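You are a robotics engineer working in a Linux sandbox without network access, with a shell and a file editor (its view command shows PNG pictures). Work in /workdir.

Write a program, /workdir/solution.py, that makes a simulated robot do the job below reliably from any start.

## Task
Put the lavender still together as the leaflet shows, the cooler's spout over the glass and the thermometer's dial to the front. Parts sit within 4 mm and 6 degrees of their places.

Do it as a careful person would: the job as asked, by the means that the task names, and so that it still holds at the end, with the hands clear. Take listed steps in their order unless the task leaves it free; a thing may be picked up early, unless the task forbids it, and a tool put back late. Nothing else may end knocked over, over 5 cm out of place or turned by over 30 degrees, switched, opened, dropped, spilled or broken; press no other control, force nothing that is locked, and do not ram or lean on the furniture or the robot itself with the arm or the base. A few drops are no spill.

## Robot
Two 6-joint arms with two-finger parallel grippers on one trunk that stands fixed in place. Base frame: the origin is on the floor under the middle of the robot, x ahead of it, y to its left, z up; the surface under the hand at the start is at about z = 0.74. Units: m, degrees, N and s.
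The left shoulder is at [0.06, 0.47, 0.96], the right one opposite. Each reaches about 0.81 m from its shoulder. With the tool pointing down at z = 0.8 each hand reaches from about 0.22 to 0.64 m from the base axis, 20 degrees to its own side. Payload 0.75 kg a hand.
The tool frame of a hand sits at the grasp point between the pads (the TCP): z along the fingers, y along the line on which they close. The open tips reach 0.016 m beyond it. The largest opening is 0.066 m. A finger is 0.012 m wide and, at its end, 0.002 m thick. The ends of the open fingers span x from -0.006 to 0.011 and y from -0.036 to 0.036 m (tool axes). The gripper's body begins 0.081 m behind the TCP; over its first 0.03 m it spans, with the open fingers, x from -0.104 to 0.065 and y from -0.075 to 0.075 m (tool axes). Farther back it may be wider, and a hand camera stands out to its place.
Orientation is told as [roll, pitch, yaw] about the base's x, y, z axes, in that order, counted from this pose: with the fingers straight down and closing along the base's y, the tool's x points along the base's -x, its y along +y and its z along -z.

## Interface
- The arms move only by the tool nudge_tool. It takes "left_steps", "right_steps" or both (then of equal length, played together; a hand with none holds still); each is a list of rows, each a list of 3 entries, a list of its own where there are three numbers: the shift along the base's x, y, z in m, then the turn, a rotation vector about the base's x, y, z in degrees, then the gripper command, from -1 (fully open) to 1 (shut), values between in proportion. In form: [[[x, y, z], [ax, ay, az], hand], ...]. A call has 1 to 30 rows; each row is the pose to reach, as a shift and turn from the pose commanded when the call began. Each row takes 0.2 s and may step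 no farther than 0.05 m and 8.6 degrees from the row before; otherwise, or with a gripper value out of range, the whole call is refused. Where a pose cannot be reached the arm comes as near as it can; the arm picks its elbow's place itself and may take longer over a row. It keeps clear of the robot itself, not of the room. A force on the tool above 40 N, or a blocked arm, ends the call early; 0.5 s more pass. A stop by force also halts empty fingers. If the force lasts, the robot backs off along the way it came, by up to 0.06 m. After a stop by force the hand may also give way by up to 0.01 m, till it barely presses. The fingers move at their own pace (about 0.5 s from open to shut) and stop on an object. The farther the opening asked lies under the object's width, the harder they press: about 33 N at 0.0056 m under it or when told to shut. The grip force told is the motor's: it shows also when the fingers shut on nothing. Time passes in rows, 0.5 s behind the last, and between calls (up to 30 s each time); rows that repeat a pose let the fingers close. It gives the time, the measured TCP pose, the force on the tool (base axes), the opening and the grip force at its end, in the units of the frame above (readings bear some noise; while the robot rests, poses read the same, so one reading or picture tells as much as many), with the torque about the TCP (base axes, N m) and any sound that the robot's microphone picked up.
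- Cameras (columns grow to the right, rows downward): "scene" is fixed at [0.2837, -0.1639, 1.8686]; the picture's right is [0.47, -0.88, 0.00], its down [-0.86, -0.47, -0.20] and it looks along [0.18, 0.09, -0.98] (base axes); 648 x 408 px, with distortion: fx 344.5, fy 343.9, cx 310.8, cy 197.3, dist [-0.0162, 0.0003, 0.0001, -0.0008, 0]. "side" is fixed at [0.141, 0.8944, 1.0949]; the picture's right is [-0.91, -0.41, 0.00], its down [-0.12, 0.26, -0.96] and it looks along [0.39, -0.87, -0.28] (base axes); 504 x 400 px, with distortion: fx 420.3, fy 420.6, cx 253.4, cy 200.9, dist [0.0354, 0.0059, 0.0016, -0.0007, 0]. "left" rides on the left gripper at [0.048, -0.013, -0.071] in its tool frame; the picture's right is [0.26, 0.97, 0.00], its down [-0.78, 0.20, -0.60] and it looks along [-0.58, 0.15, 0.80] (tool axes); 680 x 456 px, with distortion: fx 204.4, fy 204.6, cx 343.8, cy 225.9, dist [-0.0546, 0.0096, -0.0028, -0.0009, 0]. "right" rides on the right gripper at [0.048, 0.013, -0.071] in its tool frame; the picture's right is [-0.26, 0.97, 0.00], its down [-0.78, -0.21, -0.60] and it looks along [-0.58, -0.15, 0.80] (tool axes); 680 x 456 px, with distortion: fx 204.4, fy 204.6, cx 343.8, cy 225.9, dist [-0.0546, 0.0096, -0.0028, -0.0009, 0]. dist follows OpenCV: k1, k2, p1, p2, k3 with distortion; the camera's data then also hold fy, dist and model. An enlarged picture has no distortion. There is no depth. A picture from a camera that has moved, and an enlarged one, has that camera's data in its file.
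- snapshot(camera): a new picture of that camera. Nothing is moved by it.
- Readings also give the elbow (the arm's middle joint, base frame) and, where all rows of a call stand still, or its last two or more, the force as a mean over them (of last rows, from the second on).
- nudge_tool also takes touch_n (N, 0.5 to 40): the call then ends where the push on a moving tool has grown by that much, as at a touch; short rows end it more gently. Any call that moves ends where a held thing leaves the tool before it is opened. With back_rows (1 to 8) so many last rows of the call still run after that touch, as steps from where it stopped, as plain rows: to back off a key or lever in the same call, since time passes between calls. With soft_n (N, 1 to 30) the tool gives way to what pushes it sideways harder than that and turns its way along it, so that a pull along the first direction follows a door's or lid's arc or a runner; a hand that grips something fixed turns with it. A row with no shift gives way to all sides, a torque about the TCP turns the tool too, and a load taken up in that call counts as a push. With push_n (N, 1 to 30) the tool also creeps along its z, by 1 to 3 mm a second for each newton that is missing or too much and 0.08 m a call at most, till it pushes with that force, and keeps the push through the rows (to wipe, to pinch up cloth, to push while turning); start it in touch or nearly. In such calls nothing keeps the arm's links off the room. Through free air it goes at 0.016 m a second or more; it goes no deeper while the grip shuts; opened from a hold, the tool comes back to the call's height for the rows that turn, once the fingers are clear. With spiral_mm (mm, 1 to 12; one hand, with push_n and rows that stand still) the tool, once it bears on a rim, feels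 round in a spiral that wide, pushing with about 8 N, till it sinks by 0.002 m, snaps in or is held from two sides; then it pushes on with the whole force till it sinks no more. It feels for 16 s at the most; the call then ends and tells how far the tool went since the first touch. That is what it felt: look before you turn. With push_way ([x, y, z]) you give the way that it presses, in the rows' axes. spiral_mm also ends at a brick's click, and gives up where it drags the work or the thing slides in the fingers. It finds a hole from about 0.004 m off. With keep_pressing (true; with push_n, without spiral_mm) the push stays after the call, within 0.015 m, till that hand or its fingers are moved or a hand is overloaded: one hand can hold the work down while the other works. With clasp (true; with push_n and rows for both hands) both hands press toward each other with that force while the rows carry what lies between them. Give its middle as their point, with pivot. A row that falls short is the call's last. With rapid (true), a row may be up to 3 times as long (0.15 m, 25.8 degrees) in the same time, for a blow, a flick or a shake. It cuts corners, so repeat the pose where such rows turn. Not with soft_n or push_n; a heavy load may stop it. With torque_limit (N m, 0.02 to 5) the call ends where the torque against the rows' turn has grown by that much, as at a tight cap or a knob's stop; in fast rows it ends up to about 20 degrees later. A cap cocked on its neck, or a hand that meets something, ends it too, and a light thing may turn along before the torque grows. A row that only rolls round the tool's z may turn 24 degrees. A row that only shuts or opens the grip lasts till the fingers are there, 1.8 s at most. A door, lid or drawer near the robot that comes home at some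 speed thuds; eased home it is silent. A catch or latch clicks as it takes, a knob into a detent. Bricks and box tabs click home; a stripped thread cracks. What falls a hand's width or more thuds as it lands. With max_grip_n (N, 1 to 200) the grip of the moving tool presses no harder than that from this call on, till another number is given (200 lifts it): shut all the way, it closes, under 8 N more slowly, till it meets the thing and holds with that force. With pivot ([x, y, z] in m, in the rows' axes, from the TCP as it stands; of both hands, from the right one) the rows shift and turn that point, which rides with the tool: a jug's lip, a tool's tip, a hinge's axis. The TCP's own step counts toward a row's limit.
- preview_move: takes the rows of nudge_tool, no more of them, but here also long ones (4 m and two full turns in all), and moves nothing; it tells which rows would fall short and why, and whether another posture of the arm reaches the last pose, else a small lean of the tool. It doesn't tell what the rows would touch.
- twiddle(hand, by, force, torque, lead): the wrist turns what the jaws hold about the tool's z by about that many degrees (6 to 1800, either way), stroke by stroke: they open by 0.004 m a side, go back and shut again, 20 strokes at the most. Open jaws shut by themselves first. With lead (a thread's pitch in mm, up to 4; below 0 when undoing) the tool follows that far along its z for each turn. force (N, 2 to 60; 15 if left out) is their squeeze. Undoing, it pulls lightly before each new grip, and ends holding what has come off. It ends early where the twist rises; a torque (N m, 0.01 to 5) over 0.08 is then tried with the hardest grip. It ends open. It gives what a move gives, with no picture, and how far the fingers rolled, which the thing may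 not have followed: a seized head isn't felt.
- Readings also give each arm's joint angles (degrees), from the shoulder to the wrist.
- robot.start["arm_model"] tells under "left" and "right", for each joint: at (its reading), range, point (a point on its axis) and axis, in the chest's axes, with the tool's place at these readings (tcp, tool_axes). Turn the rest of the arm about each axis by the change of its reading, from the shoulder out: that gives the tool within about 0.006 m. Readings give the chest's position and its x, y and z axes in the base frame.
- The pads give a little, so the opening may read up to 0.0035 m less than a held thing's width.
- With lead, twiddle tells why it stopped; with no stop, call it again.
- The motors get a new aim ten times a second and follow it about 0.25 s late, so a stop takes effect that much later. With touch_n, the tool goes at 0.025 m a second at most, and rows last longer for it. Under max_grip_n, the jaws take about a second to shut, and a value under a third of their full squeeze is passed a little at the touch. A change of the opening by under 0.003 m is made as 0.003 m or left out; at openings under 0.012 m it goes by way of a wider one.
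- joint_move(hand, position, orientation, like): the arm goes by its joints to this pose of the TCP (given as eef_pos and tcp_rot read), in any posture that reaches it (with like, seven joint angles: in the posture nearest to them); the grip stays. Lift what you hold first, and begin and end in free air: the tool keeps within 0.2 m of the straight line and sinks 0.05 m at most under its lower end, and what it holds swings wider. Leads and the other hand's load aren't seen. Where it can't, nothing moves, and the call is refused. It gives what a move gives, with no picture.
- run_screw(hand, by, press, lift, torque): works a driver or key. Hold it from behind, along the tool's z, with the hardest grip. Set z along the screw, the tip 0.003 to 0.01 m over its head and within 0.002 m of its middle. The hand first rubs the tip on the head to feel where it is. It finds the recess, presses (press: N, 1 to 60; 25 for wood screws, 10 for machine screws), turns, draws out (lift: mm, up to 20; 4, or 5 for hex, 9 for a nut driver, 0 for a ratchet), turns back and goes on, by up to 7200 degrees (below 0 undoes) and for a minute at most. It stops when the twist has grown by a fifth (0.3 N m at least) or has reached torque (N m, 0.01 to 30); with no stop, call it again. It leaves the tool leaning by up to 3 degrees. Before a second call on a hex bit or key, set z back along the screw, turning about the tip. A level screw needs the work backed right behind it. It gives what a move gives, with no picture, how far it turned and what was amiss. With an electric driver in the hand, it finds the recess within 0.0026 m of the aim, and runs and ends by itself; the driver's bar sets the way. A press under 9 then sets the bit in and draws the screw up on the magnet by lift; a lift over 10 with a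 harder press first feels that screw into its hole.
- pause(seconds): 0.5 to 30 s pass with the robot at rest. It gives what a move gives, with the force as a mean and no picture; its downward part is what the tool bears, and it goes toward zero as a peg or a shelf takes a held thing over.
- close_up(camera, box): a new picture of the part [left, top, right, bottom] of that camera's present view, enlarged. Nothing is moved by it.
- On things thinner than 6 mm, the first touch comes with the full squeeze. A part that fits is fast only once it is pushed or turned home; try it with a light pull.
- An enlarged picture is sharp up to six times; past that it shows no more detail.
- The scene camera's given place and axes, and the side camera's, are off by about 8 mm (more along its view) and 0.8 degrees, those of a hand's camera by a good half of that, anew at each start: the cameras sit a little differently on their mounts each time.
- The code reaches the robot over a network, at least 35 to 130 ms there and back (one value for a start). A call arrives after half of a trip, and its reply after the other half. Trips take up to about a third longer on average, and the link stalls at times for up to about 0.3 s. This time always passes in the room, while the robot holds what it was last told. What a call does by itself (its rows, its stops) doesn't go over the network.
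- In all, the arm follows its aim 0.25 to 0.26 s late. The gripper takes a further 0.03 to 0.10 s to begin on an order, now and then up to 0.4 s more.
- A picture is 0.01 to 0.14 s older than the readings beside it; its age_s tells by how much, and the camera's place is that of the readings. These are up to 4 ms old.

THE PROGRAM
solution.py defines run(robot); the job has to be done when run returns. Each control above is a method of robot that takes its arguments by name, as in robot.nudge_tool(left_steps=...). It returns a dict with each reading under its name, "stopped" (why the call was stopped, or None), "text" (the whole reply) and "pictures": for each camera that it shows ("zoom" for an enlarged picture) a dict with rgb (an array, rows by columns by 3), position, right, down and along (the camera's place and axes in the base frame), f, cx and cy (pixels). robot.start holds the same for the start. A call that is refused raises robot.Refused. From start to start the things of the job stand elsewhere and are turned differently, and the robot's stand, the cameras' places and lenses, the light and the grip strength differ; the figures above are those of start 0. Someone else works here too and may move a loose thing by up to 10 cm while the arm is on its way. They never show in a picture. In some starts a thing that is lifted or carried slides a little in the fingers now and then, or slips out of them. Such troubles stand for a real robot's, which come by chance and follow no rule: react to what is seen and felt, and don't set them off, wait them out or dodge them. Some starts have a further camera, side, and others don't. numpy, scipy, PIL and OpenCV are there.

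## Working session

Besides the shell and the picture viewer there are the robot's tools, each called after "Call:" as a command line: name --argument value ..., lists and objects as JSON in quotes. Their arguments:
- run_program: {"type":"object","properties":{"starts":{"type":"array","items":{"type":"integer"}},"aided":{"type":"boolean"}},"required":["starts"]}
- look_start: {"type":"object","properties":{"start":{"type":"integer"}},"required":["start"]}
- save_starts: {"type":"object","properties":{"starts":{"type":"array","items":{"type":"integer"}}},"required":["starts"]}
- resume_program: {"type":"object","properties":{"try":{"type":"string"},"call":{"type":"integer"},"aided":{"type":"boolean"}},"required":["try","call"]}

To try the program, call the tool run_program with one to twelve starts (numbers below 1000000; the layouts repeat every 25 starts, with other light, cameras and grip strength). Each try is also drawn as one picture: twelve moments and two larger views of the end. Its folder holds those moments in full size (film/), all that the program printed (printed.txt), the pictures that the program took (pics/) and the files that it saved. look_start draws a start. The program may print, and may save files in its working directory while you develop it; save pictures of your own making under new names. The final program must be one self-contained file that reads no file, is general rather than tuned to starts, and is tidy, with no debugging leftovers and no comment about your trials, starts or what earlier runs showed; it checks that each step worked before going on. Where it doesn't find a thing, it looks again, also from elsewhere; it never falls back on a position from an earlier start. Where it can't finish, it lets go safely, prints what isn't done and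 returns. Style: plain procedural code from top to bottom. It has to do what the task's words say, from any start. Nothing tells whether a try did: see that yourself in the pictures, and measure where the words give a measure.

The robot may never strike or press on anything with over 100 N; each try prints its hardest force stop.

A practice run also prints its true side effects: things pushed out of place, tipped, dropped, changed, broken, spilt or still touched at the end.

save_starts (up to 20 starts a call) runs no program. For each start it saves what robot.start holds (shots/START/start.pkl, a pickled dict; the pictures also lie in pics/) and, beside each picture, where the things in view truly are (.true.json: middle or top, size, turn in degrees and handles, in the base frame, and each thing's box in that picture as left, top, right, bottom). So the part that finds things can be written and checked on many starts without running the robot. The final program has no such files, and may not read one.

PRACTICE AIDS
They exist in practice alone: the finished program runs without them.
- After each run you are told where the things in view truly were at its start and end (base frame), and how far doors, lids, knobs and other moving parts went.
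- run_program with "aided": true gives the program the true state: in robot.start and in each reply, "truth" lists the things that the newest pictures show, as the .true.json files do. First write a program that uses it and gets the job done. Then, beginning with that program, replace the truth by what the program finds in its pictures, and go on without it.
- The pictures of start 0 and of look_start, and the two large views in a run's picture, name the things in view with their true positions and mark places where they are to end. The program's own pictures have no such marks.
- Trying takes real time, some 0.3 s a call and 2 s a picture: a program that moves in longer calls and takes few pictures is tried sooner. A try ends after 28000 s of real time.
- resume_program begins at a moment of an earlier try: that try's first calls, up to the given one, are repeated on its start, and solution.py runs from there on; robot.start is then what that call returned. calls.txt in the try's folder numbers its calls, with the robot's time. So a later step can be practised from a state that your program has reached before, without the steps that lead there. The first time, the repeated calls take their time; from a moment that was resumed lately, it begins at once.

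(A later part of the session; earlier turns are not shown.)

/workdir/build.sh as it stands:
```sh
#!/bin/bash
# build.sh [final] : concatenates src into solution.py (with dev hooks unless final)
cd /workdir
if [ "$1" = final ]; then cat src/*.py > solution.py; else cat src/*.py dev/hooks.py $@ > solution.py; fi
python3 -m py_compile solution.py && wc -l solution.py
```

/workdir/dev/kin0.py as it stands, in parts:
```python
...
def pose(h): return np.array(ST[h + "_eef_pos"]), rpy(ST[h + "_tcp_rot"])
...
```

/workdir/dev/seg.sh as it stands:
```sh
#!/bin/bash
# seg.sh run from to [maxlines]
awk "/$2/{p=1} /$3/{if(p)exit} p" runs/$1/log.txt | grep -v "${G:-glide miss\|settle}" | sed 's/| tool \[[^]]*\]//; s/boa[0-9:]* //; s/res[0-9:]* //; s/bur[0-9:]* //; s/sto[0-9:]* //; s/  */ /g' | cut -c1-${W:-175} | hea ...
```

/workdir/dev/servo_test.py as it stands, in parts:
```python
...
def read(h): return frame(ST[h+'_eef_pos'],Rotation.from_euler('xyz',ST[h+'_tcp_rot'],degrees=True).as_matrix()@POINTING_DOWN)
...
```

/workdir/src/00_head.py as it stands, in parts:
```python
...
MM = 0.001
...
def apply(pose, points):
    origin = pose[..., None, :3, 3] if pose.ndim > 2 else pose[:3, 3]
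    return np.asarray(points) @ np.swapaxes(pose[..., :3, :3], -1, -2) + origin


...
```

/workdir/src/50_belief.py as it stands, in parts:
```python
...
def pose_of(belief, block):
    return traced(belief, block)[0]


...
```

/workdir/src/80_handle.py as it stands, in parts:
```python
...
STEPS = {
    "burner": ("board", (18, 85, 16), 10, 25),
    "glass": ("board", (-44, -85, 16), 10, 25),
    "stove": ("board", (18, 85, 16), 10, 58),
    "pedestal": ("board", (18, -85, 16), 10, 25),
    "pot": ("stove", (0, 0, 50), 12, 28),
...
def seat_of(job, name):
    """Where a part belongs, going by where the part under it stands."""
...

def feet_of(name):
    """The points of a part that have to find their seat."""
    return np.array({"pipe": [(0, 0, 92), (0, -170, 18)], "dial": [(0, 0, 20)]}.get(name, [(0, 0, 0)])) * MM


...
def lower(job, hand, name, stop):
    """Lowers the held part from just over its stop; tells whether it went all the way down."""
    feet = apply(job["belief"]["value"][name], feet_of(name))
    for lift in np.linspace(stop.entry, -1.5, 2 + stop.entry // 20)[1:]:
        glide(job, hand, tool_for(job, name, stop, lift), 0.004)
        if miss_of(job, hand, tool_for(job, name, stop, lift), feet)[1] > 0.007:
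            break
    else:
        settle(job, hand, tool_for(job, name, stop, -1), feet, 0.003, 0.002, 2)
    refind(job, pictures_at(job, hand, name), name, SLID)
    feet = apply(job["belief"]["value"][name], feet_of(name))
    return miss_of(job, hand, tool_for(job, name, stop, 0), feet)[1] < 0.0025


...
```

```bash
cd /workdir; for s in 27 31 47 38; do echo == $s; grep -c "lower False" runs/022_start$s/log.txt; grep "MISHAP\|STOPPED\|read_turn\|FAR\|FAILED" runs/022_start$s/log.txt | cut -c1-150;  grep "seated .* True" runs/022_start$s/log.txt | uniq | awk '{printf "%s %s %s %s %s; ", $2,$4,$5,$6,$7} END{print ""}'; done
```

```text
== 27
3
   read_turn bucket at [ 513.3 -252.5    0.4] tilt 0.0 yaw -8 | est-true [-4.2 -5.1  0.9] foot 0 tilt 0 yaw -8.0
     refind FAILED 171 near 0.02 far 0.03
     refind FAILED 172 near 0.03 far 0.14 FAR
   MISHAP 270 the bucket is not where it should be
   read_turn bucket at [ 603.6 -227.6    0.3] tilt 0.0 yaw -11 | est-true [-4.7 -5.6  0.8] foot 0 tilt 0 yaw -11.0
   read_turn bucket at [525.1 -91.4  85.4] tilt 0.1 yaw -0 | est-true [-4.4 -5.4  0.9] foot 85 tilt 0 yaw 0.0
   read_turn coil at [ 359.7 -316.4    0.1] tilt 0.1 yaw 2 | est-true [-5.3 -4.5  0.7] foot 0 tilt 0 yaw 1.0
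   read_turn bucket at [526.1 -91.4  85.4] tilt 0.1 yaw -0 | est-true [-3.5 -5.5  0.9] foot 85 tilt 0 yaw 0.0
burner [ 0.6 -0.7 0.6]; glass [0.6 0.8 0.4] ; stove [-0.7 0.4 0.1] ; pedestal [-0.3 -0.9 0.2] ; pot [ 1. -0.2 -0.; bucket [ 0.1 -0.5 0.2]; bucket [ 0.4 -0.6 0.1]; column [-0. -0.6 0. ]; coil [-0.5 2.9 -0.2] ; bucket [ 0.3 -0.5 0.1]; sieve [-0.7 0.5 0.3] ; dome [-0.5 -0.3 0.1] ; pipe [1. 0.5 0.7] ; dial [-0.5 -1. 0.2] ; 
== 31
1
   read_turn bucket at [ 365.8 -166.9    0. ] tilt 0.1 yaw 36 | est-true [ 2.3 -2.1  0.5] foot 0 tilt 0 yaw 36.0
   read_turn bucket at [533.8 -86.   85. ] tilt 0.3 yaw 0 | est-true [ 3.1 -2.   0.4] foot 85 tilt 0 yaw 0.0
   read_turn coil at [ 360.4 -345.2   -0.1] tilt 0.0 yaw 12 | est-true [ 3.3 -2.2  0.4] foot 0 tilt 0 yaw 13.0
   read_turn bucket at [534.4 -86.   85. ] tilt 0.2 yaw 0 | est-true [ 3.7 -2.1  0.5] foot 85 tilt 0 yaw 0.0
burner [-0.8 -0.1 0.7] ; glass [0.2 0. 0.2] ; stove [-0.4 0.9 -0.1] ; pedestal [0.7 0.6 0.1] ; pot [-0.4 -0.6 0. ]; bucket [ 0.4 0.9 -0.; bucket [0.3 0.9 0. ]; column [-0.2 -0.8 -0.2] ; coil [-1.1 0.7 -0.2] ; bucket [0.2 1. 0. ]; sieve [ 0.4 -0.3 0.1]; dome [-0.4 -0.9 0.2] ; pipe [ 0.2 -0.1 0.8]; dial [-0.6 -0.9 0.2] ; 
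== 47
0
   read_turn bucket at [ 588.1 -244.7    0.2] tilt 0.0 yaw 18 | est-true [ 0.2 -7.   0.7] foot 0 tilt 0 yaw 18.0
   read_turn bucket at [531.9 -93.   85.2] tilt 0.1 yaw -0 | est-true [ 0.3 -8.   0.7] foot 85 tilt 0 yaw 0.0
   read_turn coil at [ 324.8 -378.7    0.1] tilt 0.0 yaw 23 | est-true [-0.2 -6.7  0.7] foot 0 tilt 0 yaw 24.0
   read_turn bucket at [532.2 -92.9  85.4] tilt 0.2 yaw -0 | est-true [ 0.6 -8.   0.9] foot 85 tilt 0 yaw 0.0
     refind 73 near 0.73 far 0.79 FAR
     refind 282 near 0.71 far 0.84 FAR inhand [ 6.3 -0.1  1.6] [-0.4 -0.3  1.5]
burner [ 0.3 -0.2 0.6]; glass [0.2 0.8 0.3] ; stove [-0.8 0.7 0.1] ; pedestal [ 0.3 -0.1 0.1]; pot [-1.3 -0. 0.1] ; bucket [1.3 0.4 0.4] ; bucket [1.6 0.3 0.1] ; column [ 0.2 0. -0.2]; coil [-0.8 0.1 -0.1] ; bucket [1.6 0.3 0.2] ; sieve [ 1.3 -0.6 -0.; dome [-1.6 0.4 -0.3] ; pipe [-0.4 -0.1 0.9] ; dial [-1.2 0.5 0.3] ; 
== 38
1
     refind FAILED 317 near 0.01 far 0.07 FAR
     refind FAILED 309 near 0.06 far 0.11
   MISHAP 110 the stove is not where it should be
   read_turn bucket at [ 388.5 -258.4   -0. ] tilt 0.0 yaw 19 | est-true [-2.4 -5.9  0.4] foot 0 tilt 0 yaw 19.0
   read_turn bucket at [529.5 -91.8  85. ] tilt 0.2 yaw -0 | est-true [-2.1 -7.7  0.5] foot 85 tilt 0 yaw 0.0
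   read_turn coil at [ 428.5 -377.3    0.1] tilt 0.0 yaw 9 | est-true [-3.5 -6.3  0.7] foot 0 tilt 0 yaw 8.0
   read_turn bucket at [529.4 -91.6  85.1] tilt 0.2 yaw -0 | est-true [-2.2 -7.6  0.5] foot 85 tilt 0 yaw 0.0
burner [-0.5 0.1 0.4] ; glass [0.5 1.6 0.2] ; stove [-0.1 -0. -0. ]; pedestal [0.4 0.3 0.2] ; pot [ 0.8 -0.7 -0.1]; bucket [1.2 0.5 0.2] ; bucket [1.4 0.5 0.1] ; column [ 0.6 -0.8 -0.2]; coil [-1.6 -0. -0.2] ; bucket [1.3 0.6 0. ]; sieve [-1.6 0.6 -0.2] ; dome [ 0.2 -0.2 0.; pipe [ 0.1 -0.4 0.7]; dial [ 0.4 -1.4 0.1]; 
```

```bash
cd /workdir; G=xxxx dev/seg.sh 022_start47 "put dial" "take rest" 70
```

```text
[475 1200s] put dial
 look235 left buc8:87 coi7:66 pip56:83 
 look236 right dom89:70 pip181:84 
 refind 159 near 0.74 far 0.73 inhand [-0.1 0.2 -0.1] [-0.1 1.3 -0.3]
 dial at [527.4 75.8 312.5] tilt 1.1 yaw -0 | est-true [ 0.6 -10.1 0.9] foot 332 tilt 1 yaw 0.0
 glide miss [-0.6 -1.1 -1.4] F [12.1, -4.4, 2.6]
 settle 0: 1.4,-1.4 -> 1.4,-1.4 trim [0.0, 0.0, 0.0, 0.0, 0.0, 0.0]
 look237 left buc8:82 coi5:74 pip57:80 
 look238 right dom91:71 pip181:84 
 refind 154 near 0.75 far 0.75 inhand [-0.1 0.1 0.2] [-0. 0. -0.1]
 dial at [527.6 73.8 304.8] tilt 0.3 yaw -0 | est-true [ 0.9 -10.2 0.2] foot 324 tilt 0 yaw 0.0
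 glide miss [ 0. -0.9 -0.7] F [9.5, -3.5, 2.1]
 settle 2: 0.8,-0.8 -> 1.0,-2.0 trim [0.05, -0.07, -0.07, -0.02, 0.06, 0.03]
 look239 left buc12:79 coi5:64 dom9:58 pip68:76 
 look240 right dom97:72 pip183:83 
 refind 158 near 0.71 far 0.71 inhand [-0. 0. 0.1] [-0. 0.5 0.2]
 dial at [527.9 74.8 290.3] tilt 0.5 yaw -0 | est-true [ 0.8 -10.6 0.7] foot 309 tilt 0 yaw -1.0
 settle 0: 0.6,-1.9 -> 0.6,-1.9 trim [0.05, -0.07, -0.07, -0.02, 0.06, 0.03]
 glide miss [-0.5 -0.5 -2.6] F [0.6, 0.1, -2.1]
 glide miss [-0.6 -0.6 2.6] F [2.8, -2.1, 0.7]
 settle 1: 0.7,2.1 -> 1.0,1.7 trim [0.07, -0.03, -0.05, -0.0, 0.07, -0.03]
 look241 left buc16:82 coi4:88 dom59:76 pip69:77 
 look242 right col6:88 dom105:72 pip174:84 
 refind 115 near 0.70 far 0.70 inhand [ 0. -0. -0.1] [0.3 0.2 0. ]
 dial at [527.6 75.8 268.7] tilt 0.3 yaw -1 | est-true [ 0.8 -10.2 0.1] foot 288 tilt 1 yaw 0.0
 lower True
 opening 30.0 -> 29.8 force 0.1
 glide miss [-0.9 -1.5 -1.7] F [0.8, -0.4, -1.2]
 look243 left buc11:88 coi4:53 pip37:74 
 look244 right col8:88 dom103:72 pip179:84 
 refind 165 near 0.76 far 0.74
 dial at [527. 75.3 268.5] tilt 0.7 yaw -1 | est-true [ 0.5 -10.6 -0.1] foot 288 tilt 1 yaw 0.0
 seated dial True [-1.2 0.5 0.3]
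```

```bash
cd /workdir; for s in 27 31 38; do echo == $s; grep -B12 "lower False" runs/022_start$s/log.txt | grep -v "look[0-9]" | sed 's/trim.*//; s/  */ /g' | cut -c1-130; done
```

```text
== 27
 settle 2: 0.8,-1.3 -> 0.5,-2.0 
 refind 726 near 0.76 far 0.76 inhand [ 0. -0.1 0.1] [-0.1 0. -0. ]
 stove at [527.7 81.8 24.1] tilt 0.2 yaw 60 | est-true [-2.2 -3.3 -0. ] foot 24 tilt 0 yaw 60.0
 settle 5: 0.3,-2.0 -> 0.3,-1.7 
 glide miss [ 0.3 -0.2 6.5] F [-12.3, 8.3, -2.1]
 settle 2: 0.5,6.1 -> 0.6,4.5 FAIL 
 refind 703 near 0.75 far 0.75 inhand [-0. -0. -0.1] [ 0.2 -0.3 -0. ]
 stove at [529.1 80.6 19.8] tilt 0.6 yaw 60 | est-true [-2.2 -3.2 -0.3] foot 19 tilt 1 yaw 60.0
 lower False
--
 settle 3: 1.4,-1.5 -> 0.5,-1.3 
 refind 725 near 0.75 far 0.75 inhand [ 0.1 -0. 0.2] [-0.1 0.1 0. ]
 stove at [527.3 81.9 24.2] tilt 0.3 yaw 60 | est-true [-1.6 -3.2 0.1] foot 24 tilt 0 yaw 60.0
 settle 6: 0.8,-1.8 -> 0.4,-1.1 
 glide miss [ 0.6 -0.2 5.4] F [-0.8, 1.2, -1.5]
 settle 2: 1.0,5.1 -> 0.4,4.2 FAIL 
 refind 691 near 0.74 far 0.74 inhand [-0.1 -0. -0. ] [ 0.2 -0.1 0.1]
 stove at [528.8 80.8 19.5] tilt 0.5 yaw 60 | est-true [-2.4 -3. -0.6] foot 19 tilt 0 yaw 60.0
 lower False
--
 settle 2: 1.4,0.3 -> 0.9,-0.8 
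 refind 732 near 0.81 far 0.81 inhand [-0. -0. 0.1] [-0.1 -0. 0.1]
 stove at [530.4 81.5 25.1] tilt 0.4 yaw 60 | est-true [-1.8 -3.6 -0. ] foot 25 tilt 0 yaw 60.0
 settle 1: 0.9,-0.9 -> 0.5,-1.1 
 glide miss [-0.2 -0.3 4.1] F [2.3, -1.9, 2.4]
 settle 2: 0.5,3.6 -> 0.3,2.3 
 refind 680 near 0.74 far 0.74 inhand [ 0.2 0.1 -0.4] [ 1.8 -0.8 0.3]
 stove at [528.9 80.5 18.9] tilt 1.9 yaw 59 | est-true [-1.5 -3.7 -0.3] foot 16 tilt 2 yaw 59.0
 lower False
== 31
 settle 1: 1.1,-1.9 -> 0.6,1.7 
 refind 328 near 0.80 far 0.80 inhand [-0.1 -0. 0.1] [-0. 0.1 0. ]
 pipe at [531.7 82.5 190.2] tilt 0.1 yaw 0 | est-true [ 2. -2.6 -0. ] foot 206 tilt 0 yaw 0.0
 settle 0: 0.5,1.7 -> 0.5,1.7 
 glide miss [0.1 0.3 2.3] F [-1.1, -1.3, -1.9]
 settle 2: 1.4,2.0 -> 0.5,3.1 FAIL 
 refind 330 near 0.83 far 0.83 inhand [ 0.3 0. -0.1] [-0.2 0.4 -0.3]
 pipe at [532.4 83.5 176. ] tilt 0.6 yaw 0 | est-true [ 2.7 -2.2 -0.7] foot 190 tilt 1 yaw 0.0
 lower False
== 38
 settle 4: 1.5,-1.5 -> 1.0,-2.2 
 refind 664 near 0.70 far 0.70 inhand [ 0. -0. 0.] [-0.1 0. 0. ]
 stove at [529.1 78.3 23.5] tilt 0.1 yaw 60 | est-true [-2. -6.8 0.4] foot 23 tilt 0 yaw 0.0
 settle 3: 0.7,-2.5 -> 0.3,-1.5 
 glide miss [ 0.9 -0.4 5.6] F [-11.6, 8.3, -2.1]
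 settle 2: 1.3,5.3 -> 2.7,5.1 FAIL 
 refind 659 near 0.68 far 0.68 inhand [-0. -0. -0.1] [ 0.8 -0.4 -0.3]
 stove at [530.9 75.4 20.9] tilt 1.5 yaw 60 | est-true [-1.6 -7. -0.2] foot 19 tilt 1 yaw 0.0
 lower False
```

```bash
cd /workdir; python3 - <<'EOF'
def sub(path, old, new):
    s=open(path).read()
    assert s.count(old)==1,(path,old[:60],s.count(old))
    open(path,'w').write(s.replace(old,new))
H='src/80_handle.py'
sub(H,'''def feet_of(name):''','''def place_on_board(name):
    return np.zeros(3) if name == "board" else place_on_board(STEPS[name][0]) + np.array(STEPS[name][1]) * MM


def drift_of(job, name):
    """How far (mm) to draw a part aside within its socket, so that the small errors of a stack do not add up."""
    way = apply(pose_of(job["belief"], "board"), place_on_board(name)) - seat_of(job, name).pose[:3, 3]
    return np.clip(0.6 * way[:2] / MM, -0.8, 0.8)


def feet_of(name):''')
sub(H,'''    feet = apply(job["belief"]["value"][name], feet_of(name))
    for lift in np.linspace''','''    feet = apply(job["belief"]["value"][name], feet_of(name))
    if stop.support:
        stop = stop._replace(aside=stop.aside + drift_of(job, name))
    for lift in np.linspace''')
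EOF
./build.sh; cat > dev/digest.sh <<'EOF'
#!/bin/bash
# digest.sh run : per start: failed lowers, mishaps, far fits
for d in runs/$1_start*; do echo "== $d lowers failed: $(awk '/\] put /{n=$4} /lower False/{printf "%s ",n}' $d/log.txt)"; grep "MISHAP\|STOPPED\|Traceback\|seated .* False" $d/log.txt | grep -v "seated .* False.*[0-9][0-9]\." | cut -c1-130;  grep -A1 "FAR inhand" $d/log.txt | grep -v "^--" | paste - - | sed 's/  */ /g; s/refind//; s/at \[[^]]*\]//' | cut -c1-170; done
EOF
chmod +x dev/digest.sh; cat > dev/ends.py <<'EOF'
import sys,re,numpy as np
# paste-free check is not possible (the end truth is only in the tool reply); this reads the last aided truth in log.pkl
import pickle,glob
N={'burner':(.5304,.085,.777),'stove':(.5304,.085,.785),'pot':(.5304,.085,.85),'column':(.5304,.085,.911),'sieve':(.5304,.085,.926),'dome':(.5304,.085,.971),'dial':(.5304,.085,1.057),'glass':(.4684,-.085,.782),'pedestal':(.5304,-.085,.793),'bucket':(.52,-.085,.867),'coil':(.5304,-.085,.887),'pipe':(.5304,0,.994)}
for d in sorted(glob.glob('runs/%s_start*'%sys.argv[1])):
    T=pickle.load(open(d+'/log.pkl','rb'))['looks'][-1][-1]
    print(d[-8:],' '.join('%s%.1f'%(n[:3],1000*np.linalg.norm((np.array(T[n]['centre'])-p)[:2])) for n,p in N.items() if n in T))
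EOF
python3 dev/ends.py 022
```

```text
1972 solution.py
_start27 bur1.2 sto1.2 pot0.6 col0.6 sie1.1 dom1.6 dia1.9 gla1.2 ped1.1 buc1.4 coi0.4 pip1.6
_start31 bur1.4 sto1.1 pot0.4 col1.1 sie1.1 dom0.4 dia1.1 gla0.4 ped0.6 buc1.0 coi2.1 pip1.2
_start38 bur1.4 sto0.4 pot1.2 col2.1 sie1.1 dom1.9 dia1.6 gla1.2 ped0.4 buc1.0 coi1.9 pip1.6
_start47 bur0.4 sto1.7 pot1.7 col2.6 sie1.4 dom2.6 dia3.5 gla1.2 ped0.4 buc1.0 coi0.6 pip1.7
```

Call:
run_program --starts '[39,40,41,42,44,45,46,48,49,61,30,33]' --aided true

```text
start 39: the program ran to its end; ended at 941 s after 511 calls; force stops 0; side effects: none; picture: runs/023_start39/film.png
truly, at the start (base frame, m): spirit burner middle [0.617, 0.305, 0.761], turned -88.0 degrees; stove ring middle [0.404, 0.436, 0.769], turned -111.0 degrees; still pot middle [0.433, 0.261, 0.784], turned -20.0 degrees; still column middle [0.654, 0.385, 0.765], turned -102.0 degrees; lavender sieve middle [0.5, -0.425, 0.771], turned -89.0 degrees; onion dome middle [0.671, 0.185, 0.783], turned -89.0 degrees; catch glass middle [0.571, -0.43, 0.766], turned -111.0 degrees; cooler pedestal middle [0.493, -0.353, 0.777], turned -91.0 degrees; cooler bucket middle [0.459, -0.249, 0.782], turned -102.0 degrees; cooling coil middle [0.38, -0.394, 0.792], turned -73.0 degrees; swan neck pipe middle [0.665, -0.372, 0.821], turned -81.0 degrees; dial thermometer middle [0.643, -0.243, 0.788], turned -81.0 degrees; pipe rest middle [0.662, -0.355, 0.79], turned -81.0 degrees
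truly, at the end (base frame, m): spirit burner middle [0.53, 0.084, 0.777], turned -88.0 degrees; stove ring middle [0.53, 0.084, 0.785], turned -90.0 degrees; still pot middle [0.531, 0.083, 0.85], turned -90.0 degrees; still column middle [0.53, 0.084, 0.911], turned -112.0 degrees; lavender sieve middle [0.529, 0.085, 0.926], turned -41.0 degrees; onion dome middle [0.53, 0.084, 0.971], turned -99.0 degrees; catch glass middle [0.468, -0.084, 0.782], turned -102.0 degrees; cooler pedestal middle [0.53, -0.085, 0.793], turned -101.0 degrees; cooler bucket middle [0.52, -0.085, 0.867], turned -90.0 degrees; cooling coil middle [0.531, -0.085, 0.887], turned -88.0 degrees; swan neck pipe middle [0.531, 0.0, 0.994], turned -89.0 degrees; dial thermometer middle [0.529, 0.084, 1.057], turned -91.0 degrees
The still is put together.
END 511 calls 252 pics 1636s cpu 191s

start 40: the program ran to its end; ended at 1048 s after 594 calls; force stops 0; side effects: none; picture: runs/023_start40/film.png
truly, at the start (base frame, m): spirit burner middle [0.689, 0.309, 0.761], turned -72.0 degrees; stove ring middle [0.338, 0.422, 0.769], turned -59.0 degrees; still pot middle [0.369, 0.229, 0.784], turned 38.0 degrees; still column middle [0.511, 0.377, 0.765], turned -115.0 degrees; lavender sieve middle [0.451, -0.482, 0.771], turned -109.0 degrees; onion dome middle [0.544, 0.26, 0.783], turned -111.0 degrees; catch glass middle [0.63, -0.471, 0.766], turned -69.0 degrees; cooler pedestal middle [0.626, -0.365, 0.777], turned -73.0 degrees; cooler bucket middle [0.596, -0.242, 0.782], turned -61.0 degrees; cooling coil middle [0.4, -0.299, 0.792], turned -66.0 degrees; swan neck pipe middle [0.716, -0.272, 0.821], turned -89.0 degrees; dial thermometer middle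 [0.714, -0.141, 0.788], turned -89.0 degrees
truly, at the end (base frame, m): spirit burner middle [0.53, 0.085, 0.777], turned -81.0 degrees; stove ring middle [0.53, 0.085, 0.785], turned -30.0 degrees; still pot middle [0.531, 0.085, 0.85], turned 90.0 degrees; still column middle [0.531, 0.085, 0.911], turned -105.0 degrees; lavender sieve middle [0.531, 0.085, 0.926], turned -68.0 degrees; onion dome middle [0.531, 0.086, 0.971], turned -82.0 degrees; catch glass middle [0.469, -0.085, 0.782], turned -60.0 degrees; cooler pedestal middle [0.531, -0.085, 0.793], turned -65.0 degrees; cooler bucket middle [0.521, -0.084, 0.867], turned -90.0 degrees; cooling coil middle [0.532, -0.083, 0.887], turned -90.0 degrees; swan neck pipe middle [0.532, 0.001, 0.994], turned -90.0 degrees; dial thermometer middle [0.532, 0.086, 1.057], turned -91.0 degrees
Mishap: the pedestal is not where it should be
Mishap: the pot slipped out of the fingers
The still is put together.
END 594 calls 294 pics 1792s cpu 210s

start 41: the program ran to its end; ended at 968 s after 580 calls; force stops 0; side effects: none; picture: runs/023_start41/film.png
truly, at the start (base frame, m): spirit burner middle [0.678, 0.304, 0.761], turned -70.0 degrees; stove ring middle [0.395, 0.444, 0.769], turned -73.0 degrees; still pot middle [0.341, 0.163, 0.784], turned -30.0 degrees; still column middle [0.508, 0.409, 0.765], turned -71.0 degrees; lavender sieve middle [0.545, -0.337, 0.771], turned -112.0 degrees; onion dome middle [0.546, 0.244, 0.783], turned -55.0 degrees; catch glass middle [0.554, -0.452, 0.766], turned -103.0 degrees; cooler pedestal middle [0.547, -0.232, 0.777], turned -53.0 degrees; cooler bucket middle [0.38, -0.22, 0.782], turned -123.0 degrees; cooling coil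 middle [0.434, -0.362, 0.792], turned -113.0 degrees; swan neck pipe middle [0.685, -0.349, 0.821], turned -94.0 degrees; dial thermometer middle [0.695, -0.218, 0.788], turned -94.0 degrees; pipe rest middle [0.686, -0.331, 0.79], turned -94.0 degrees
truly, at the end (base frame, m): spirit burner middle [0.531, 0.084, 0.777], turned -80.0 degrees; stove ring middle [0.531, 0.084, 0.785], turned -30.0 degrees; still pot middle [0.531, 0.085, 0.85], turned -90.0 degrees; still column middle [0.531, 0.085, 0.911], turned -51.0 degrees; lavender sieve middle [0.532, 0.085, 0.926], turned -53.0 degrees; onion dome middle [0.531, 0.086, 0.971], turned -37.0 degrees; catch glass middle [0.469, -0.085, 0.782], turned -94.0 degrees; cooler pedestal middle [0.53, -0.085, 0.793], turned -54.0 degrees; cooler bucket middle [0.521, -0.085, 0.867], turned -90.0 degrees; cooling coil middle [0.533, -0.085, 0.887], turned -88.0 degrees; swan neck pipe middle [0.532, 0.001, 0.994], turned -89.0 degrees; dial thermometer middle [0.531, 0.086, 1.056], turned -90.0 degrees
The still is put together.
END 580 calls 292 pics 1708s cpu 197s

start 42: the program ran to its end; ended at 1023 s after 616 calls; force stops 0; side effects: none; picture: runs/023_start42/film.png
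truly, at the start (base frame, m): spirit burner middle [0.656, 0.361, 0.761], turned -77.0 degrees; stove ring middle [0.336, 0.39, 0.769], turned -92.0 degrees; still pot middle [0.435, 0.26, 0.784], turned -2.0 degrees; still column middle [0.481, 0.389, 0.765], turned -60.0 degrees; lavender sieve middle [0.521, -0.446, 0.771], turned -95.0 degrees; onion dome middle [0.629, 0.26, 0.783], turned -89.0 degrees; catch glass middle [0.595, -0.45, 0.766], turned -52.0 degrees; cooler pedestal middle [0.55, -0.353, 0.777], turned -67.0 degrees; cooler bucket middle [0.5, -0.227, 0.782], turned -95.0 degrees; cooling coil middle [0.352, -0.365, 0.792], turned -59.0 degrees; swan neck pipe middle [0.673, -0.244, 0.821], turned -83.0 degrees; dial thermometer middle [0.657, -0.114, 0.788], turned -83.0 degrees; pipe rest middle [0.671, -0.226, 0.79], turned -83.0 degrees
truly, at the end (base frame, m): spirit burner middle [0.53, 0.085, 0.777], turned -87.0 degrees; stove ring middle [0.531, 0.086, 0.785], turned -30.0 degrees; still pot middle [0.531, 0.086, 0.85], turned -96.0 degrees; still column middle [0.532, 0.085, 0.911], turned -45.0 degrees; lavender sieve middle [0.533, 0.084, 0.926], turned -53.0 degrees; onion dome middle [0.531, 0.086, 0.971], turned -80.0 degrees; catch glass middle [0.469, -0.084, 0.782], turned -43.0 degrees; cooler pedestal middle [0.531, -0.085, 0.793], turned -68.0 degrees; cooler bucket middle [0.521, -0.084, 0.867], turned -90.0 degrees; cooling coil middle [0.532, -0.084, 0.887], turned -87.0 degrees; swan neck pipe middle [0.532, 0.001, 0.994], turned -90.0 degrees; dial thermometer middle [0.531, 0.085, 1.057], turned -90.0 degrees
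The still is put together.
END 616 calls 304 pics 1827s cpu 212s

start 44: the program ran to its end; ended at 947 s after 513 calls; force stops 0; side effects: none; picture: runs/023_start44/film.png
truly, at the start (base frame, m): spirit burner middle [0.595, 0.274, 0.761], turned -76.0 degrees; stove ring middle [0.336, 0.406, 0.769], turned -98.0 degrees; still pot middle [0.437, 0.23, 0.784], turned 6.0 degrees; still column middle [0.6, 0.419, 0.765], turned -128.0 degrees; lavender sieve middle [0.504, -0.386, 0.771], turned -101.0 degrees; onion dome middle [0.707, 0.14, 0.783], turned -109.0 degrees; catch glass middle [0.612, -0.455, 0.766], turned -91.0 degrees; cooler pedestal middle [0.594, -0.369, 0.777], turned -65.0 degrees; cooler bucket middle [0.562, -0.238, 0.782], turned -93.0 degrees; cooling coil middle [0.444, -0.251, 0.792], turned -73.0 degrees; swan neck pipe middle [0.742, -0.278, 0.821], turned -61.0 degrees; dial thermometer middle [0.679, -0.163, 0.788], turned -61.0 degrees
truly, at the end (base frame, m): spirit burner middle [0.531, 0.085, 0.777], turned -76.0 degrees; stove ring middle [0.53, 0.085, 0.785], turned -150.0 degrees; still pot middle [0.531, 0.085, 0.85], turned 90.0 degrees; still column middle [0.531, 0.085, 0.911], turned -128.0 degrees; lavender sieve middle [0.531, 0.086, 0.926], turned -43.0 degrees; onion dome middle [0.53, 0.085, 0.971], turned -100.0 degrees; catch glass middle [0.468, -0.084, 0.782], turned -82.0 degrees; cooler pedestal middle [0.53, -0.084, 0.793], turned -55.0 degrees; cooler bucket middle [0.52, -0.085, 0.867], turned -90.0 degrees; cooling coil middle [0.531, -0.084, 0.887], turned -90.0 degrees; swan neck pipe middle [0.53, 0.0, 0.994], turned -90.0 degrees; dial thermometer middle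 [0.53, 0.084, 1.056], turned -91.0 degrees
The still is put together.
END 513 calls 258 pics 1665s cpu 199s

start 45: the program ran to its end; ended at 902 s after 510 calls; force stops 0; side effects: none; picture: runs/023_start45/film.png
truly, at the start (base frame, m): spirit burner middle [0.686, 0.393, 0.761], turned -127.0 degrees; stove ring middle [0.382, 0.431, 0.769], turned -107.0 degrees; still pot middle [0.383, 0.266, 0.784], turned 1.0 degrees; still column middle [0.532, 0.412, 0.765], turned -100.0 degrees; lavender sieve middle [0.483, -0.456, 0.771], turned -120.0 degrees; onion dome middle [0.543, 0.25, 0.783], turned -124.0 degrees; catch glass middle [0.607, -0.406, 0.766], turned -93.0 degrees; cooler pedestal middle [0.591, -0.303, 0.777], turned -61.0 degrees; cooler bucket middle [0.368, -0.203, 0.782], turned -76.0 degrees; cooling coil middle [0.428, -0.335, 0.792], turned -123.0 degrees; swan neck pipe middle [0.727, -0.302, 0.821], turned -69.0 degrees; dial thermometer middle [0.68, -0.18, 0.788], turned -69.0 degrees
truly, at the end (base frame, m): spirit burner middle [0.53, 0.085, 0.777], turned -137.0 degrees; stove ring middle [0.531, 0.085, 0.785], turned -90.0 degrees; still pot middle [0.532, 0.085, 0.85], turned 90.0 degrees; still column middle [0.531, 0.085, 0.911], turned -90.0 degrees; lavender sieve middle [0.531, 0.086, 0.926], turned -80.0 degrees; onion dome middle [0.531, 0.085, 0.971], turned -104.0 degrees; catch glass middle [0.469, -0.084, 0.782], turned -83.0 degrees; cooler pedestal middle [0.531, -0.085, 0.793], turned -51.0 degrees; cooler bucket middle [0.52, -0.084, 0.867], turned -90.0 degrees; cooling coil middle [0.531, -0.085, 0.887], turned -90.0 degrees; swan neck pipe middle [0.532, 0.0, 0.994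], turned -90.0 degrees; dial thermometer middle [0.532, 0.084, 1.057], turned -91.0 degrees
The still is put together.
END 510 calls 253 pics 1573s cpu 192s

start 46: the program ran to its end; ended at 949 s after 511 calls; force stops 0; side effects: none; picture: runs/023_start46/film.png
truly, at the start (base frame, m): spirit burner middle [0.671, 0.407, 0.761], turned -119.0 degrees; stove ring middle [0.407, 0.407, 0.769], turned -111.0 degrees; still pot middle [0.38, 0.245, 0.784], turned 31.0 degrees; still column middle [0.585, 0.396, 0.765], turned -71.0 degrees; lavender sieve middle [0.414, -0.433, 0.771], turned -126.0 degrees; onion dome middle [0.636, 0.274, 0.783], turned -79.0 degrees; catch glass middle [0.624, -0.451, 0.766], turned -102.0 degrees; cooler pedestal middle [0.544, -0.277, 0.777], turned -84.0 degrees; cooler bucket middle [0.432, -0.256, 0.782], turned -95.0 degrees; cooling coil middle [0.327, -0.374, 0.792], turned -61.0 degrees; swan neck pipe middle [0.714, -0.29, 0.821], turned -103.0 degrees; dial thermometer middle [0.743, -0.163, 0.788], turned -103.0 degrees
truly, at the end (base frame, m): spirit burner middle [0.531, 0.085, 0.777], turned -148.0 degrees; stove ring middle [0.529, 0.085, 0.785], turned -90.0 degrees; still pot middle [0.53, 0.086, 0.85], turned 90.0 degrees; still column middle [0.53, 0.085, 0.911], turned -62.0 degrees; lavender sieve middle [0.531, 0.084, 0.926], turned -95.0 degrees; onion dome middle [0.53, 0.085, 0.971], turned -70.0 degrees; catch glass middle [0.469, -0.085, 0.782], turned -92.0 degrees; cooler pedestal middle [0.53, -0.085, 0.793], turned -75.0 degrees; cooler bucket middle [0.519, -0.084, 0.867], turned -90.0 degrees; cooling coil middle [0.528, -0.085, 0.887], turned -93.0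 degrees; swan neck pipe middle [0.53, 0.001, 0.994], turned -91.0 degrees; dial thermometer middle [0.531, 0.085, 1.057], turned -89.0 degrees
The still is put together.
END 511 calls 252 pics 1683s cpu 204s

start 48: the program ran to its end; ended at 946 s after 514 calls; force stops 0; side effects: none; picture: runs/023_start48/film.png
truly, at the start (base frame, m): spirit burner middle [0.711, 0.407, 0.761], turned -79.0 degrees; stove ring middle [0.46, 0.387, 0.769], turned -82.0 degrees; still pot middle [0.371, 0.243, 0.784], turned 14.0 degrees; still column middle [0.563, 0.392, 0.765], turned -96.0 degrees; lavender sieve middle [0.464, -0.45, 0.771], turned -61.0 degrees; onion dome middle [0.61, 0.286, 0.783], turned -59.0 degrees; catch glass middle [0.483, -0.341, 0.766], turned -117.0 degrees; cooler pedestal middle [0.572, -0.373, 0.777], turned -75.0 degrees; cooler bucket middle [0.4, -0.229, 0.782], turned -90.0 degrees; cooling coil middle [0.367, -0.333, 0.792], turned -100.0 degrees; swan neck pipe middle [0.703, -0.353, 0.821], turned -79.0 degrees; dial thermometer middle [0.677, -0.224, 0.788], turned -79.0 degrees
truly, at the end (base frame, m): spirit burner middle [0.53, 0.085, 0.777], turned -89.0 degrees; stove ring middle [0.53, 0.085, 0.785], turned -90.0 degrees; still pot middle [0.53, 0.085, 0.85], turned 90.0 degrees; still column middle [0.53, 0.084, 0.911], turned -86.0 degrees; lavender sieve middle [0.529, 0.085, 0.926], turned -20.0 degrees; onion dome middle [0.53, 0.085, 0.971], turned -49.0 degrees; catch glass middle [0.468, -0.085, 0.782], turned -107.0 degrees; cooler pedestal middle [0.53, -0.084, 0.793], turned -65.0 degrees; cooler bucket middle [0.52, -0.085, 0.867], turned -90.0 degrees; cooling coil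 middle [0.53, -0.084, 0.887], turned -91.0 degrees; swan neck pipe middle [0.53, 0.001, 0.994], turned -90.0 degrees; dial thermometer middle [0.531, 0.085, 1.057], turned -90.0 degrees
The still is put together.
END 514 calls 253 pics 1612s cpu 191s

start 49: the program ran to its end; ended at 926 s after 530 calls; force stops 0; side effects: none; picture: runs/023_start49/film.png
truly, at the start (base frame, m): spirit burner middle [0.657, 0.403, 0.761], turned -78.0 degrees; stove ring middle [0.372, 0.388, 0.769], turned -60.0 degrees; still pot middle [0.341, 0.221, 0.784], turned -31.0 degrees; still column middle [0.525, 0.439, 0.765], turned -109.0 degrees; lavender sieve middle [0.404, -0.475, 0.771], turned -63.0 degrees; onion dome middle [0.538, 0.259, 0.783], turned -87.0 degrees; catch glass middle [0.561, -0.371, 0.766], turned -94.0 degrees; cooler pedestal middle [0.479, -0.337, 0.777], turned -52.0 degrees; cooler bucket middle [0.548, -0.232, 0.782], turned -95.0 degrees; cooling coil middle [0.328, -0.336, 0.792], turned -99.0 degrees; swan neck pipe middle [0.693, -0.367, 0.821], turned -110.0 degrees; dial thermometer middle [0.738, -0.244, 0.788], turned -110.0 degrees
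truly, at the end (base frame, m): spirit burner middle [0.531, 0.084, 0.777], turned -97.0 degrees; stove ring middle [0.53, 0.085, 0.785], turned -30.0 degrees; still pot middle [0.53, 0.084, 0.85], turned -90.0 degrees; still column middle [0.531, 0.084, 0.911], turned -99.0 degrees; lavender sieve middle [0.53, 0.084, 0.926], turned -22.0 degrees; onion dome middle [0.531, 0.085, 0.971], turned -56.0 degrees; catch glass middle [0.469, -0.084, 0.782], turned -84.0 degrees; cooler pedestal middle [0.531, -0.084, 0.793], turned -62.0 degrees; cooler bucket middle [0.521, -0.084, 0.867], turned -90.0 degrees; cooling coil middle [0.531, -0.084, 0.888], turned -95.0 degrees; swan neck pipe middle [0.531, 0.0, 0.995], turned -90.0 degrees; dial thermometer middle [0.531, 0.086, 1.057], turned -90.0 degrees
The still is put together.
END 530 calls 259 pics 1650s cpu 193s

start 61: the program ran to its end; ended at 1069 s after 590 calls; force stops 0; side effects: none; picture: runs/023_start61/film.png
truly, at the start (base frame, m): spirit burner middle [0.664, 0.413, 0.761], turned -83.0 degrees; stove ring middle [0.457, 0.411, 0.769], turned -76.0 degrees; still pot middle [0.404, 0.263, 0.784], turned 6.0 degrees; still column middle [0.587, 0.427, 0.765], turned -98.0 degrees; lavender sieve middle [0.505, -0.47, 0.771], turned -93.0 degrees; onion dome middle [0.592, 0.224, 0.783], turned -97.0 degrees; catch glass middle [0.575, -0.471, 0.766], turned -62.0 degrees; cooler pedestal middle [0.562, -0.366, 0.777], turned -111.0 degrees; cooler bucket middle [0.393, -0.247, 0.782], turned -59.0 degrees; cooling coil middle [0.52, -0.284, 0.792], turned -84.0 degrees; swan neck pipe middle [0.732, -0.312, 0.821], turned -64.0 degrees; dial thermometer middle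 [0.674, -0.195, 0.788], turned -64.0 degrees
truly, at the end (base frame, m): spirit burner middle [0.531, 0.085, 0.777], turned -94.0 degrees; stove ring middle [0.529, 0.085, 0.785], turned -90.0 degrees; still pot middle [0.53, 0.085, 0.85], turned -88.0 degrees; still column middle [0.531, 0.084, 0.911], turned -95.0 degrees; lavender sieve middle [0.529, 0.085, 0.926], turned -66.0 degrees; onion dome middle [0.531, 0.084, 0.971], turned -79.0 degrees; catch glass middle [0.469, -0.085, 0.782], turned -52.0 degrees; cooler pedestal middle [0.53, -0.085, 0.793], turned -111.0 degrees; cooler bucket middle [0.519, -0.085, 0.867], turned -90.0 degrees; cooling coil middle [0.53, -0.085, 0.887], turned -90.0 degrees; swan neck pipe middle [0.53, 0.0, 0.994], turned -90.0 degrees; dial thermometer middle [0.53, 0.085, 1.057], turned -90.0 degrees
Mishap: the pot slipped out of the fingers
Mishap: the sieve slipped out of the fingers
The still is put together.
END 590 calls 282 pics 1794s cpu 216s

start 30: the program ran to its end; ended at 1046 s after 565 calls; force stops 0; side effects: none; picture: runs/023_start30/film.png
truly, at the start (base frame, m): spirit burner middle [0.664, 0.43, 0.761], turned -113.0 degrees; stove ring middle [0.403, 0.411, 0.769], turned -79.0 degrees; still pot middle [0.385, 0.253, 0.784], turned -30.0 degrees; still column middle [0.525, 0.416, 0.765], turned -117.0 degrees; lavender sieve middle [0.566, -0.481, 0.771], turned -99.0 degrees; onion dome middle [0.605, 0.213, 0.783], turned -123.0 degrees; catch glass middle [0.656, -0.439, 0.766], turned -67.0 degrees; cooler pedestal middle [0.533, -0.353, 0.777], turned -61.0 degrees; cooler bucket middle [0.408, -0.251, 0.782], turned -97.0 degrees; cooling coil middle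 [0.542, -0.234, 0.792], turned -128.0 degrees; swan neck pipe middle [0.687, -0.254, 0.821], turned -87.0 degrees; dial thermometer middle [0.679, -0.123, 0.788], turned -87.0 degrees
truly, at the end (base frame, m): spirit burner middle [0.53, 0.084, 0.777], turned -124.0 degrees; stove ring middle [0.529, 0.085, 0.785], turned -30.0 degrees; still pot middle [0.53, 0.085, 0.85], turned -91.0 degrees; still column middle [0.531, 0.085, 0.911], turned -107.0 degrees; lavender sieve middle [0.531, 0.084, 0.926], turned -50.0 degrees; onion dome middle [0.531, 0.085, 0.971], turned -112.0 degrees; catch glass middle [0.469, -0.084, 0.782], turned -58.0 degrees; cooler pedestal middle [0.53, -0.086, 0.793], turned -62.0 degrees; cooler bucket middle [0.52, -0.085, 0.867], turned -90.0 degrees; cooling coil middle [0.532, -0.085, 0.887], turned -92.0 degrees; swan neck pipe middle [0.531, 0.0, 0.994], turned -89.0 degrees; dial thermometer middle [0.53, 0.085, 1.057], turned -91.0 degrees
Mishap: the pot slipped out of the fingers
The still is put together.
END 565 calls 274 pics 1814s cpu 224s

start 33: the program ran to its end; ended at 934 s after 513 calls; force stops 0; side effects: none; picture: runs/023_start33/film.png
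truly, at the start (base frame, m): spirit burner middle [0.662, 0.434, 0.761], turned -118.0 degrees; stove ring middle [0.428, 0.437, 0.769], turned -101.0 degrees; still pot middle [0.343, 0.259, 0.784], turned -11.0 degrees; still column middle [0.565, 0.337, 0.765], turned -123.0 degrees; lavender sieve middle [0.545, -0.478, 0.771], turned -57.0 degrees; onion dome middle [0.501, 0.232, 0.783], turned -102.0 degrees; catch glass middle [0.623, -0.391, 0.766], turned -121.0 degrees; cooler pedestal middle [0.561, -0.303, 0.777], turned -117.0 degrees; cooler bucket middle [0.419, -0.239, 0.782], turned -69.0 degrees; cooling coil middle [0.365, -0.375, 0.792], turned -116.0 degrees; swan neck pipe middle [0.745, -0.262, 0.821], turned -85.0 degrees; dial thermometer middle [0.733, -0.131, 0.788], turned -85.0 degrees
truly, at the end (base frame, m): spirit burner middle [0.531, 0.085, 0.777], turned -128.0 degrees; stove ring middle [0.531, 0.085, 0.785], turned -90.0 degrees; still pot middle [0.532, 0.085, 0.85], turned -89.0 degrees; still column middle [0.532, 0.084, 0.911], turned -113.0 degrees; lavender sieve middle [0.53, 0.084, 0.926], turned -7.0 degrees; onion dome middle [0.532, 0.085, 0.971], turned -82.0 degrees; catch glass middle [0.468, -0.084, 0.782], turned -111.0 degrees; cooler pedestal middle [0.531, -0.085, 0.793], turned -116.0 degrees; cooler bucket middle [0.52, -0.085, 0.867], turned -90.0 degrees; cooling coil middle [0.529, -0.085, 0.887], turned -94.0 degrees; swan neck pipe middle [0.53, 0.0, 0.994], turned -91.0 degrees; dial thermometer middle [0.531, 0.085, 1.057], turned -91.0 degrees
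The still is put together.
END 513 calls 252 pics 1592s cpu 185s
```

```bash
cd /workdir; cp -r src old/src023; dev/digest.sh 023; python3 dev/ends.py 023; python3 - <<'EOF'
import pickle
L=pickle.load(open('runs/023_start42/log.pkl','rb'))['looks']
last=None
for l in L:
    T=l[-1]
    s=(l[5],tuple(T[n]['yaw'] for n in('stove','pot','column') if n in T))
    if s!=last: print(l[0],s,end='; ')
    last=s
EOF
```

```text
== runs/023_start30 lowers failed: stove 
   STOPPED nudge_tool stopped in row 7 (left hand): the held thing left the tool; the commanded pose is now the measured one | t: 
   MISHAP 197 the pot slipped out of the fingers
== runs/023_start33 lowers failed: 
== runs/023_start39 lowers failed: 
== runs/023_start40 lowers failed: 
   MISHAP 139 the pedestal is not where it should be
   STOPPED nudge_tool stopped in row 11 (left hand): the held thing left the tool; the commanded pose is now the measured one | t:
   MISHAP 189 the pot slipped out of the fingers
   seated coil False [-3.8 -0.1 -0.1]
   seated coil False [-3.8 -0.1 -0.1]
  52 near 0.64 far 0.71 FAR inhand [ 0. -0.2 -0.5] [-2.2 0.3 0.5]	 coil  tilt 2.1 yaw 1 | est-true [-2.4 2.2 0.3] foot 95 tilt 1 yaw 1.0
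== runs/023_start41 lowers failed: 
== runs/023_start42 lowers failed: stove stove stove 
== runs/023_start44 lowers failed: 
  249 near 0.69 far 0.78 FAR inhand [ 0.1 -0.2 -1.3] [ 3.3 -4.5 -0.4]	 pipe  tilt 3.1 yaw 4 | est-true [ 2.6 -4.9 -0.6] foot 224 tilt 3 yaw 5.0
== runs/023_start45 lowers failed: 
== runs/023_start46 lowers failed: 
== runs/023_start48 lowers failed: 
== runs/023_start49 lowers failed: stove 
== runs/023_start61 lowers failed: 
   STOPPED nudge_tool stopped in row 9 (left hand): the held thing left the tool; the commanded pose is now the measured one | t: 
   MISHAP 187 the pot slipped out of the fingers
   STOPPED nudge_tool stopped in row 10 (left hand): the held thing left the tool; the commanded pose is now the measured one | t:
   MISHAP 382 the sieve slipped out of the fingers
_start30 bur1.1 sto1.4 pot0.4 col0.6 sie1.2 dom0.6 dia0.4 gla1.2 ped1.1 buc0.0 coi1.6 pip0.6
_start33 bur0.6 sto0.6 pot1.6 col1.9 sie1.1 dom1.6 dia0.6 gla1.1 ped0.6 buc0.0 coi1.4 pip0.4
_start39 bur1.1 sto1.1 pot2.1 col1.1 sie1.4 dom1.1 dia1.7 gla1.1 ped0.4 buc0.0 coi0.6 pip0.6
_start40 bur0.4 sto0.4 pot0.6 col0.6 sie0.6 dom1.2 dia1.9 gla0.6 ped0.6 buc1.4 coi2.6 pip1.9
_start41 bur1.2 sto1.2 pot0.6 col0.6 sie1.6 dom1.2 dia1.2 gla0.6 ped0.4 buc1.0 coi2.6 pip1.9
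_start42 bur0.4 sto1.2 pot1.2 col1.6 sie2.8 dom1.2 dia0.6 gla1.2 ped0.6 buc1.4 coi1.9 pip1.9
_start44 bur0.6 sto0.4 pot0.6 col0.6 sie1.2 dom0.4 dia1.1 gla1.1 ped1.1 buc0.0 coi1.2 pip0.4
_start45 bur0.4 sto0.6 pot1.6 col0.6 sie1.2 dom0.6 dia1.9 gla1.2 ped0.6 buc1.0 coi0.6 pip1.6
_start46 bur0.6 sto1.4 pot1.1 col0.4 sie1.2 dom0.4 dia0.6 gla0.6 ped0.4 buc1.4 coi2.4 pip1.1
_start48 bur0.4 sto0.4 pot0.4 col1.1 sie1.4 dom0.4 dia0.6 gla0.4 ped1.1 buc0.0 coi1.1 pip1.1
_start49 bur1.2 sto0.4 pot1.1 col1.2 sie1.1 dom0.6 dia1.2 gla1.2 ped1.2 buc1.4 coi1.2 pip0.6
_start61 bur0.6 sto1.4 pot0.4 col1.2 sie1.4 dom1.2 dia0.4 gla0.6 ped0.4 buc1.0 coi0.4 pip0.4
51 (None, (-92.0, -2.0, -60.0)); 54 ('burner', (-92.0, -2.0, -60.0)); 69 ('glass', (-92.0, -2.0, -60.0)); 91 ('stove', (-92.0, -2.0, -60.0)); 94 ('stove', (-91.0, -2.0, -60.0)); 95 ('stove', (-30.0, -2.0, -60.0)); 103 ('stove', (-31.0, -2.0, -60.0)); 107 ('stove', (-30.0, -2.0, -60.0)); 130 ('pedestal', (-30.0, -2.0, -60.0)); 145 ('pot', (-30.0, -2.0, -60.0)); 149 ('pot', (-30.0, -90.0, -60.0)); 163 ('bucket', (-30.0, -90.0, -60.0)); 181 ('column', (-30.0, -90.0, -60.0)); 184 ('column', (-30.0, -90.0, -61.0)); 185 ('column', (-30.0, -90.0, -41.0)); 193 ('column', (-30.0, -90.0, -42.0)); 199 ('coil', (-30.0, -90.0, -42.0)); 217 ('sieve', (-30.0, -90.0, -42.0)); 237 ('sieve', (-30.0, -90.0, -41.0)); 242 ('dome', (-30.0, -90.0, -41.0)); 252 ('dome', (-30.0, -90.0, -42.0)); 254 ('dome', (-30.0, -96.0, -45.0)); 257 ('pipe', (-30.0, -96.0, -45.0)); 272 ('rest', (-30.0, -96.0, -45.0)); 282 ('dial', (-30.0, -96.0, -45.0)); 296 ('rest', (-30.0, -96.0, -45.0)); 
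```

```bash
cd /workdir; G=xxxx dev/seg.sh 023_start42 "put dome" "take pipe" 60 | sed 's/trim.*//'
```

```text
[471 1393s] put dome
 look246 left ped8:32 pot2:30 buc96:58 coi19:67 pip51:72 
 look247 right pot58:70 buc35:81 col121:74 sie40:50 
 refind 250 near 0.74 far 0.72 inhand [ 0.1 -0.1 -0.6] [ 0.1 -0.4 -0.1]
 dome at [543.7 81.2 235.8] tilt 0.5 yaw 9 | est-true [12.4 -5.7 0.7] foot 235 tilt 1 yaw 10.0
 glide miss [-0. 0.5 2.5] F [2.5, -1.2, -0.7]
 settle 0: 0.5,2.5 -> 0.5,2.5 
 look248 left ped7:40 pot3:43 buc100:55 coi19:69 pip48:71 
 look249 right pot61:68 buc36:80 col123:75 sie37:56 
 refind 253 near 0.74 far 0.74 inhand [ 0.1 -0.1 0.1] [-0.1 -0. 0. ]
 dome at [544.2 80.5 232.2] tilt 0.5 yaw 9 | est-true [12.9 -5.4 0.1] foot 231 tilt 1 yaw 10.0
 glide miss [0.6 0.2 1.8] F [4.1, -2.5, 0.1]
 settle 3: 1.2,1.8 -> 1.0,2.0 
 look250 left gla19:61 ped8:42 pot6:82 buc130:56 coi19:76 pip48:73 
 look251 right pot103:72 buc44:81 col107:73 coi6:86 
 refind 244 near 0.72 far 0.72 inhand [-0.2 -0.1 -0.1] [-0.1 0.3 0.1]
 dome at [543.6 79.7 202.2] tilt 0.1 yaw 9 | est-true [12.5 -5.4 0. ] foot 201 tilt 1 yaw 10.0
 settle 2: 0.8,2.2 -> 0.3,-1.0 
 glide miss [0.6 0.2 2.1] F [-5.0, 3.7, -4.9]
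 settle 0: 0.7,1.6 -> 0.7,1.6 
 look252 left gla25:50 ped10:38 pot10:71 buc138:58 coi20:73 pip37:74 
 look253 right pot124:73 buc49:81 col92:76 coi10:86 
 refind 226 near 0.72 far 0.73 inhand [ 0.2 -0. -0.1] [-0. 0.6 0. ]
 dome at [543.6 80.5 188.7] tilt 0.4 yaw 9 | est-true [12.8 -5.7 0.6] foot 188 tilt 1 yaw 10.0
 lower True
 opening 42.0 -> 41.8 force 0.0
 glide miss [ 1.2 -0.4 -1. ] F [9.2, -8.1, 3.4]
 look254 left buc118:55 coi18:67 pip45:74 dia19:81 
 look255 right pot121:47 buc49:80 col93:68 coi7:86 
 refind 254 near 0.72 far 0.72
 dome at [544.6 79.9 188.4] tilt 0.4 yaw 9 | est-true [12.9 -5.9 0.3] foot 188 tilt 0 yaw 9.0
 seated dome True [ 0.1 -0.5 0.4]
[492 1453s] take_stock
 seated pipe False [ 131.5 -246.5 -173.5]
```

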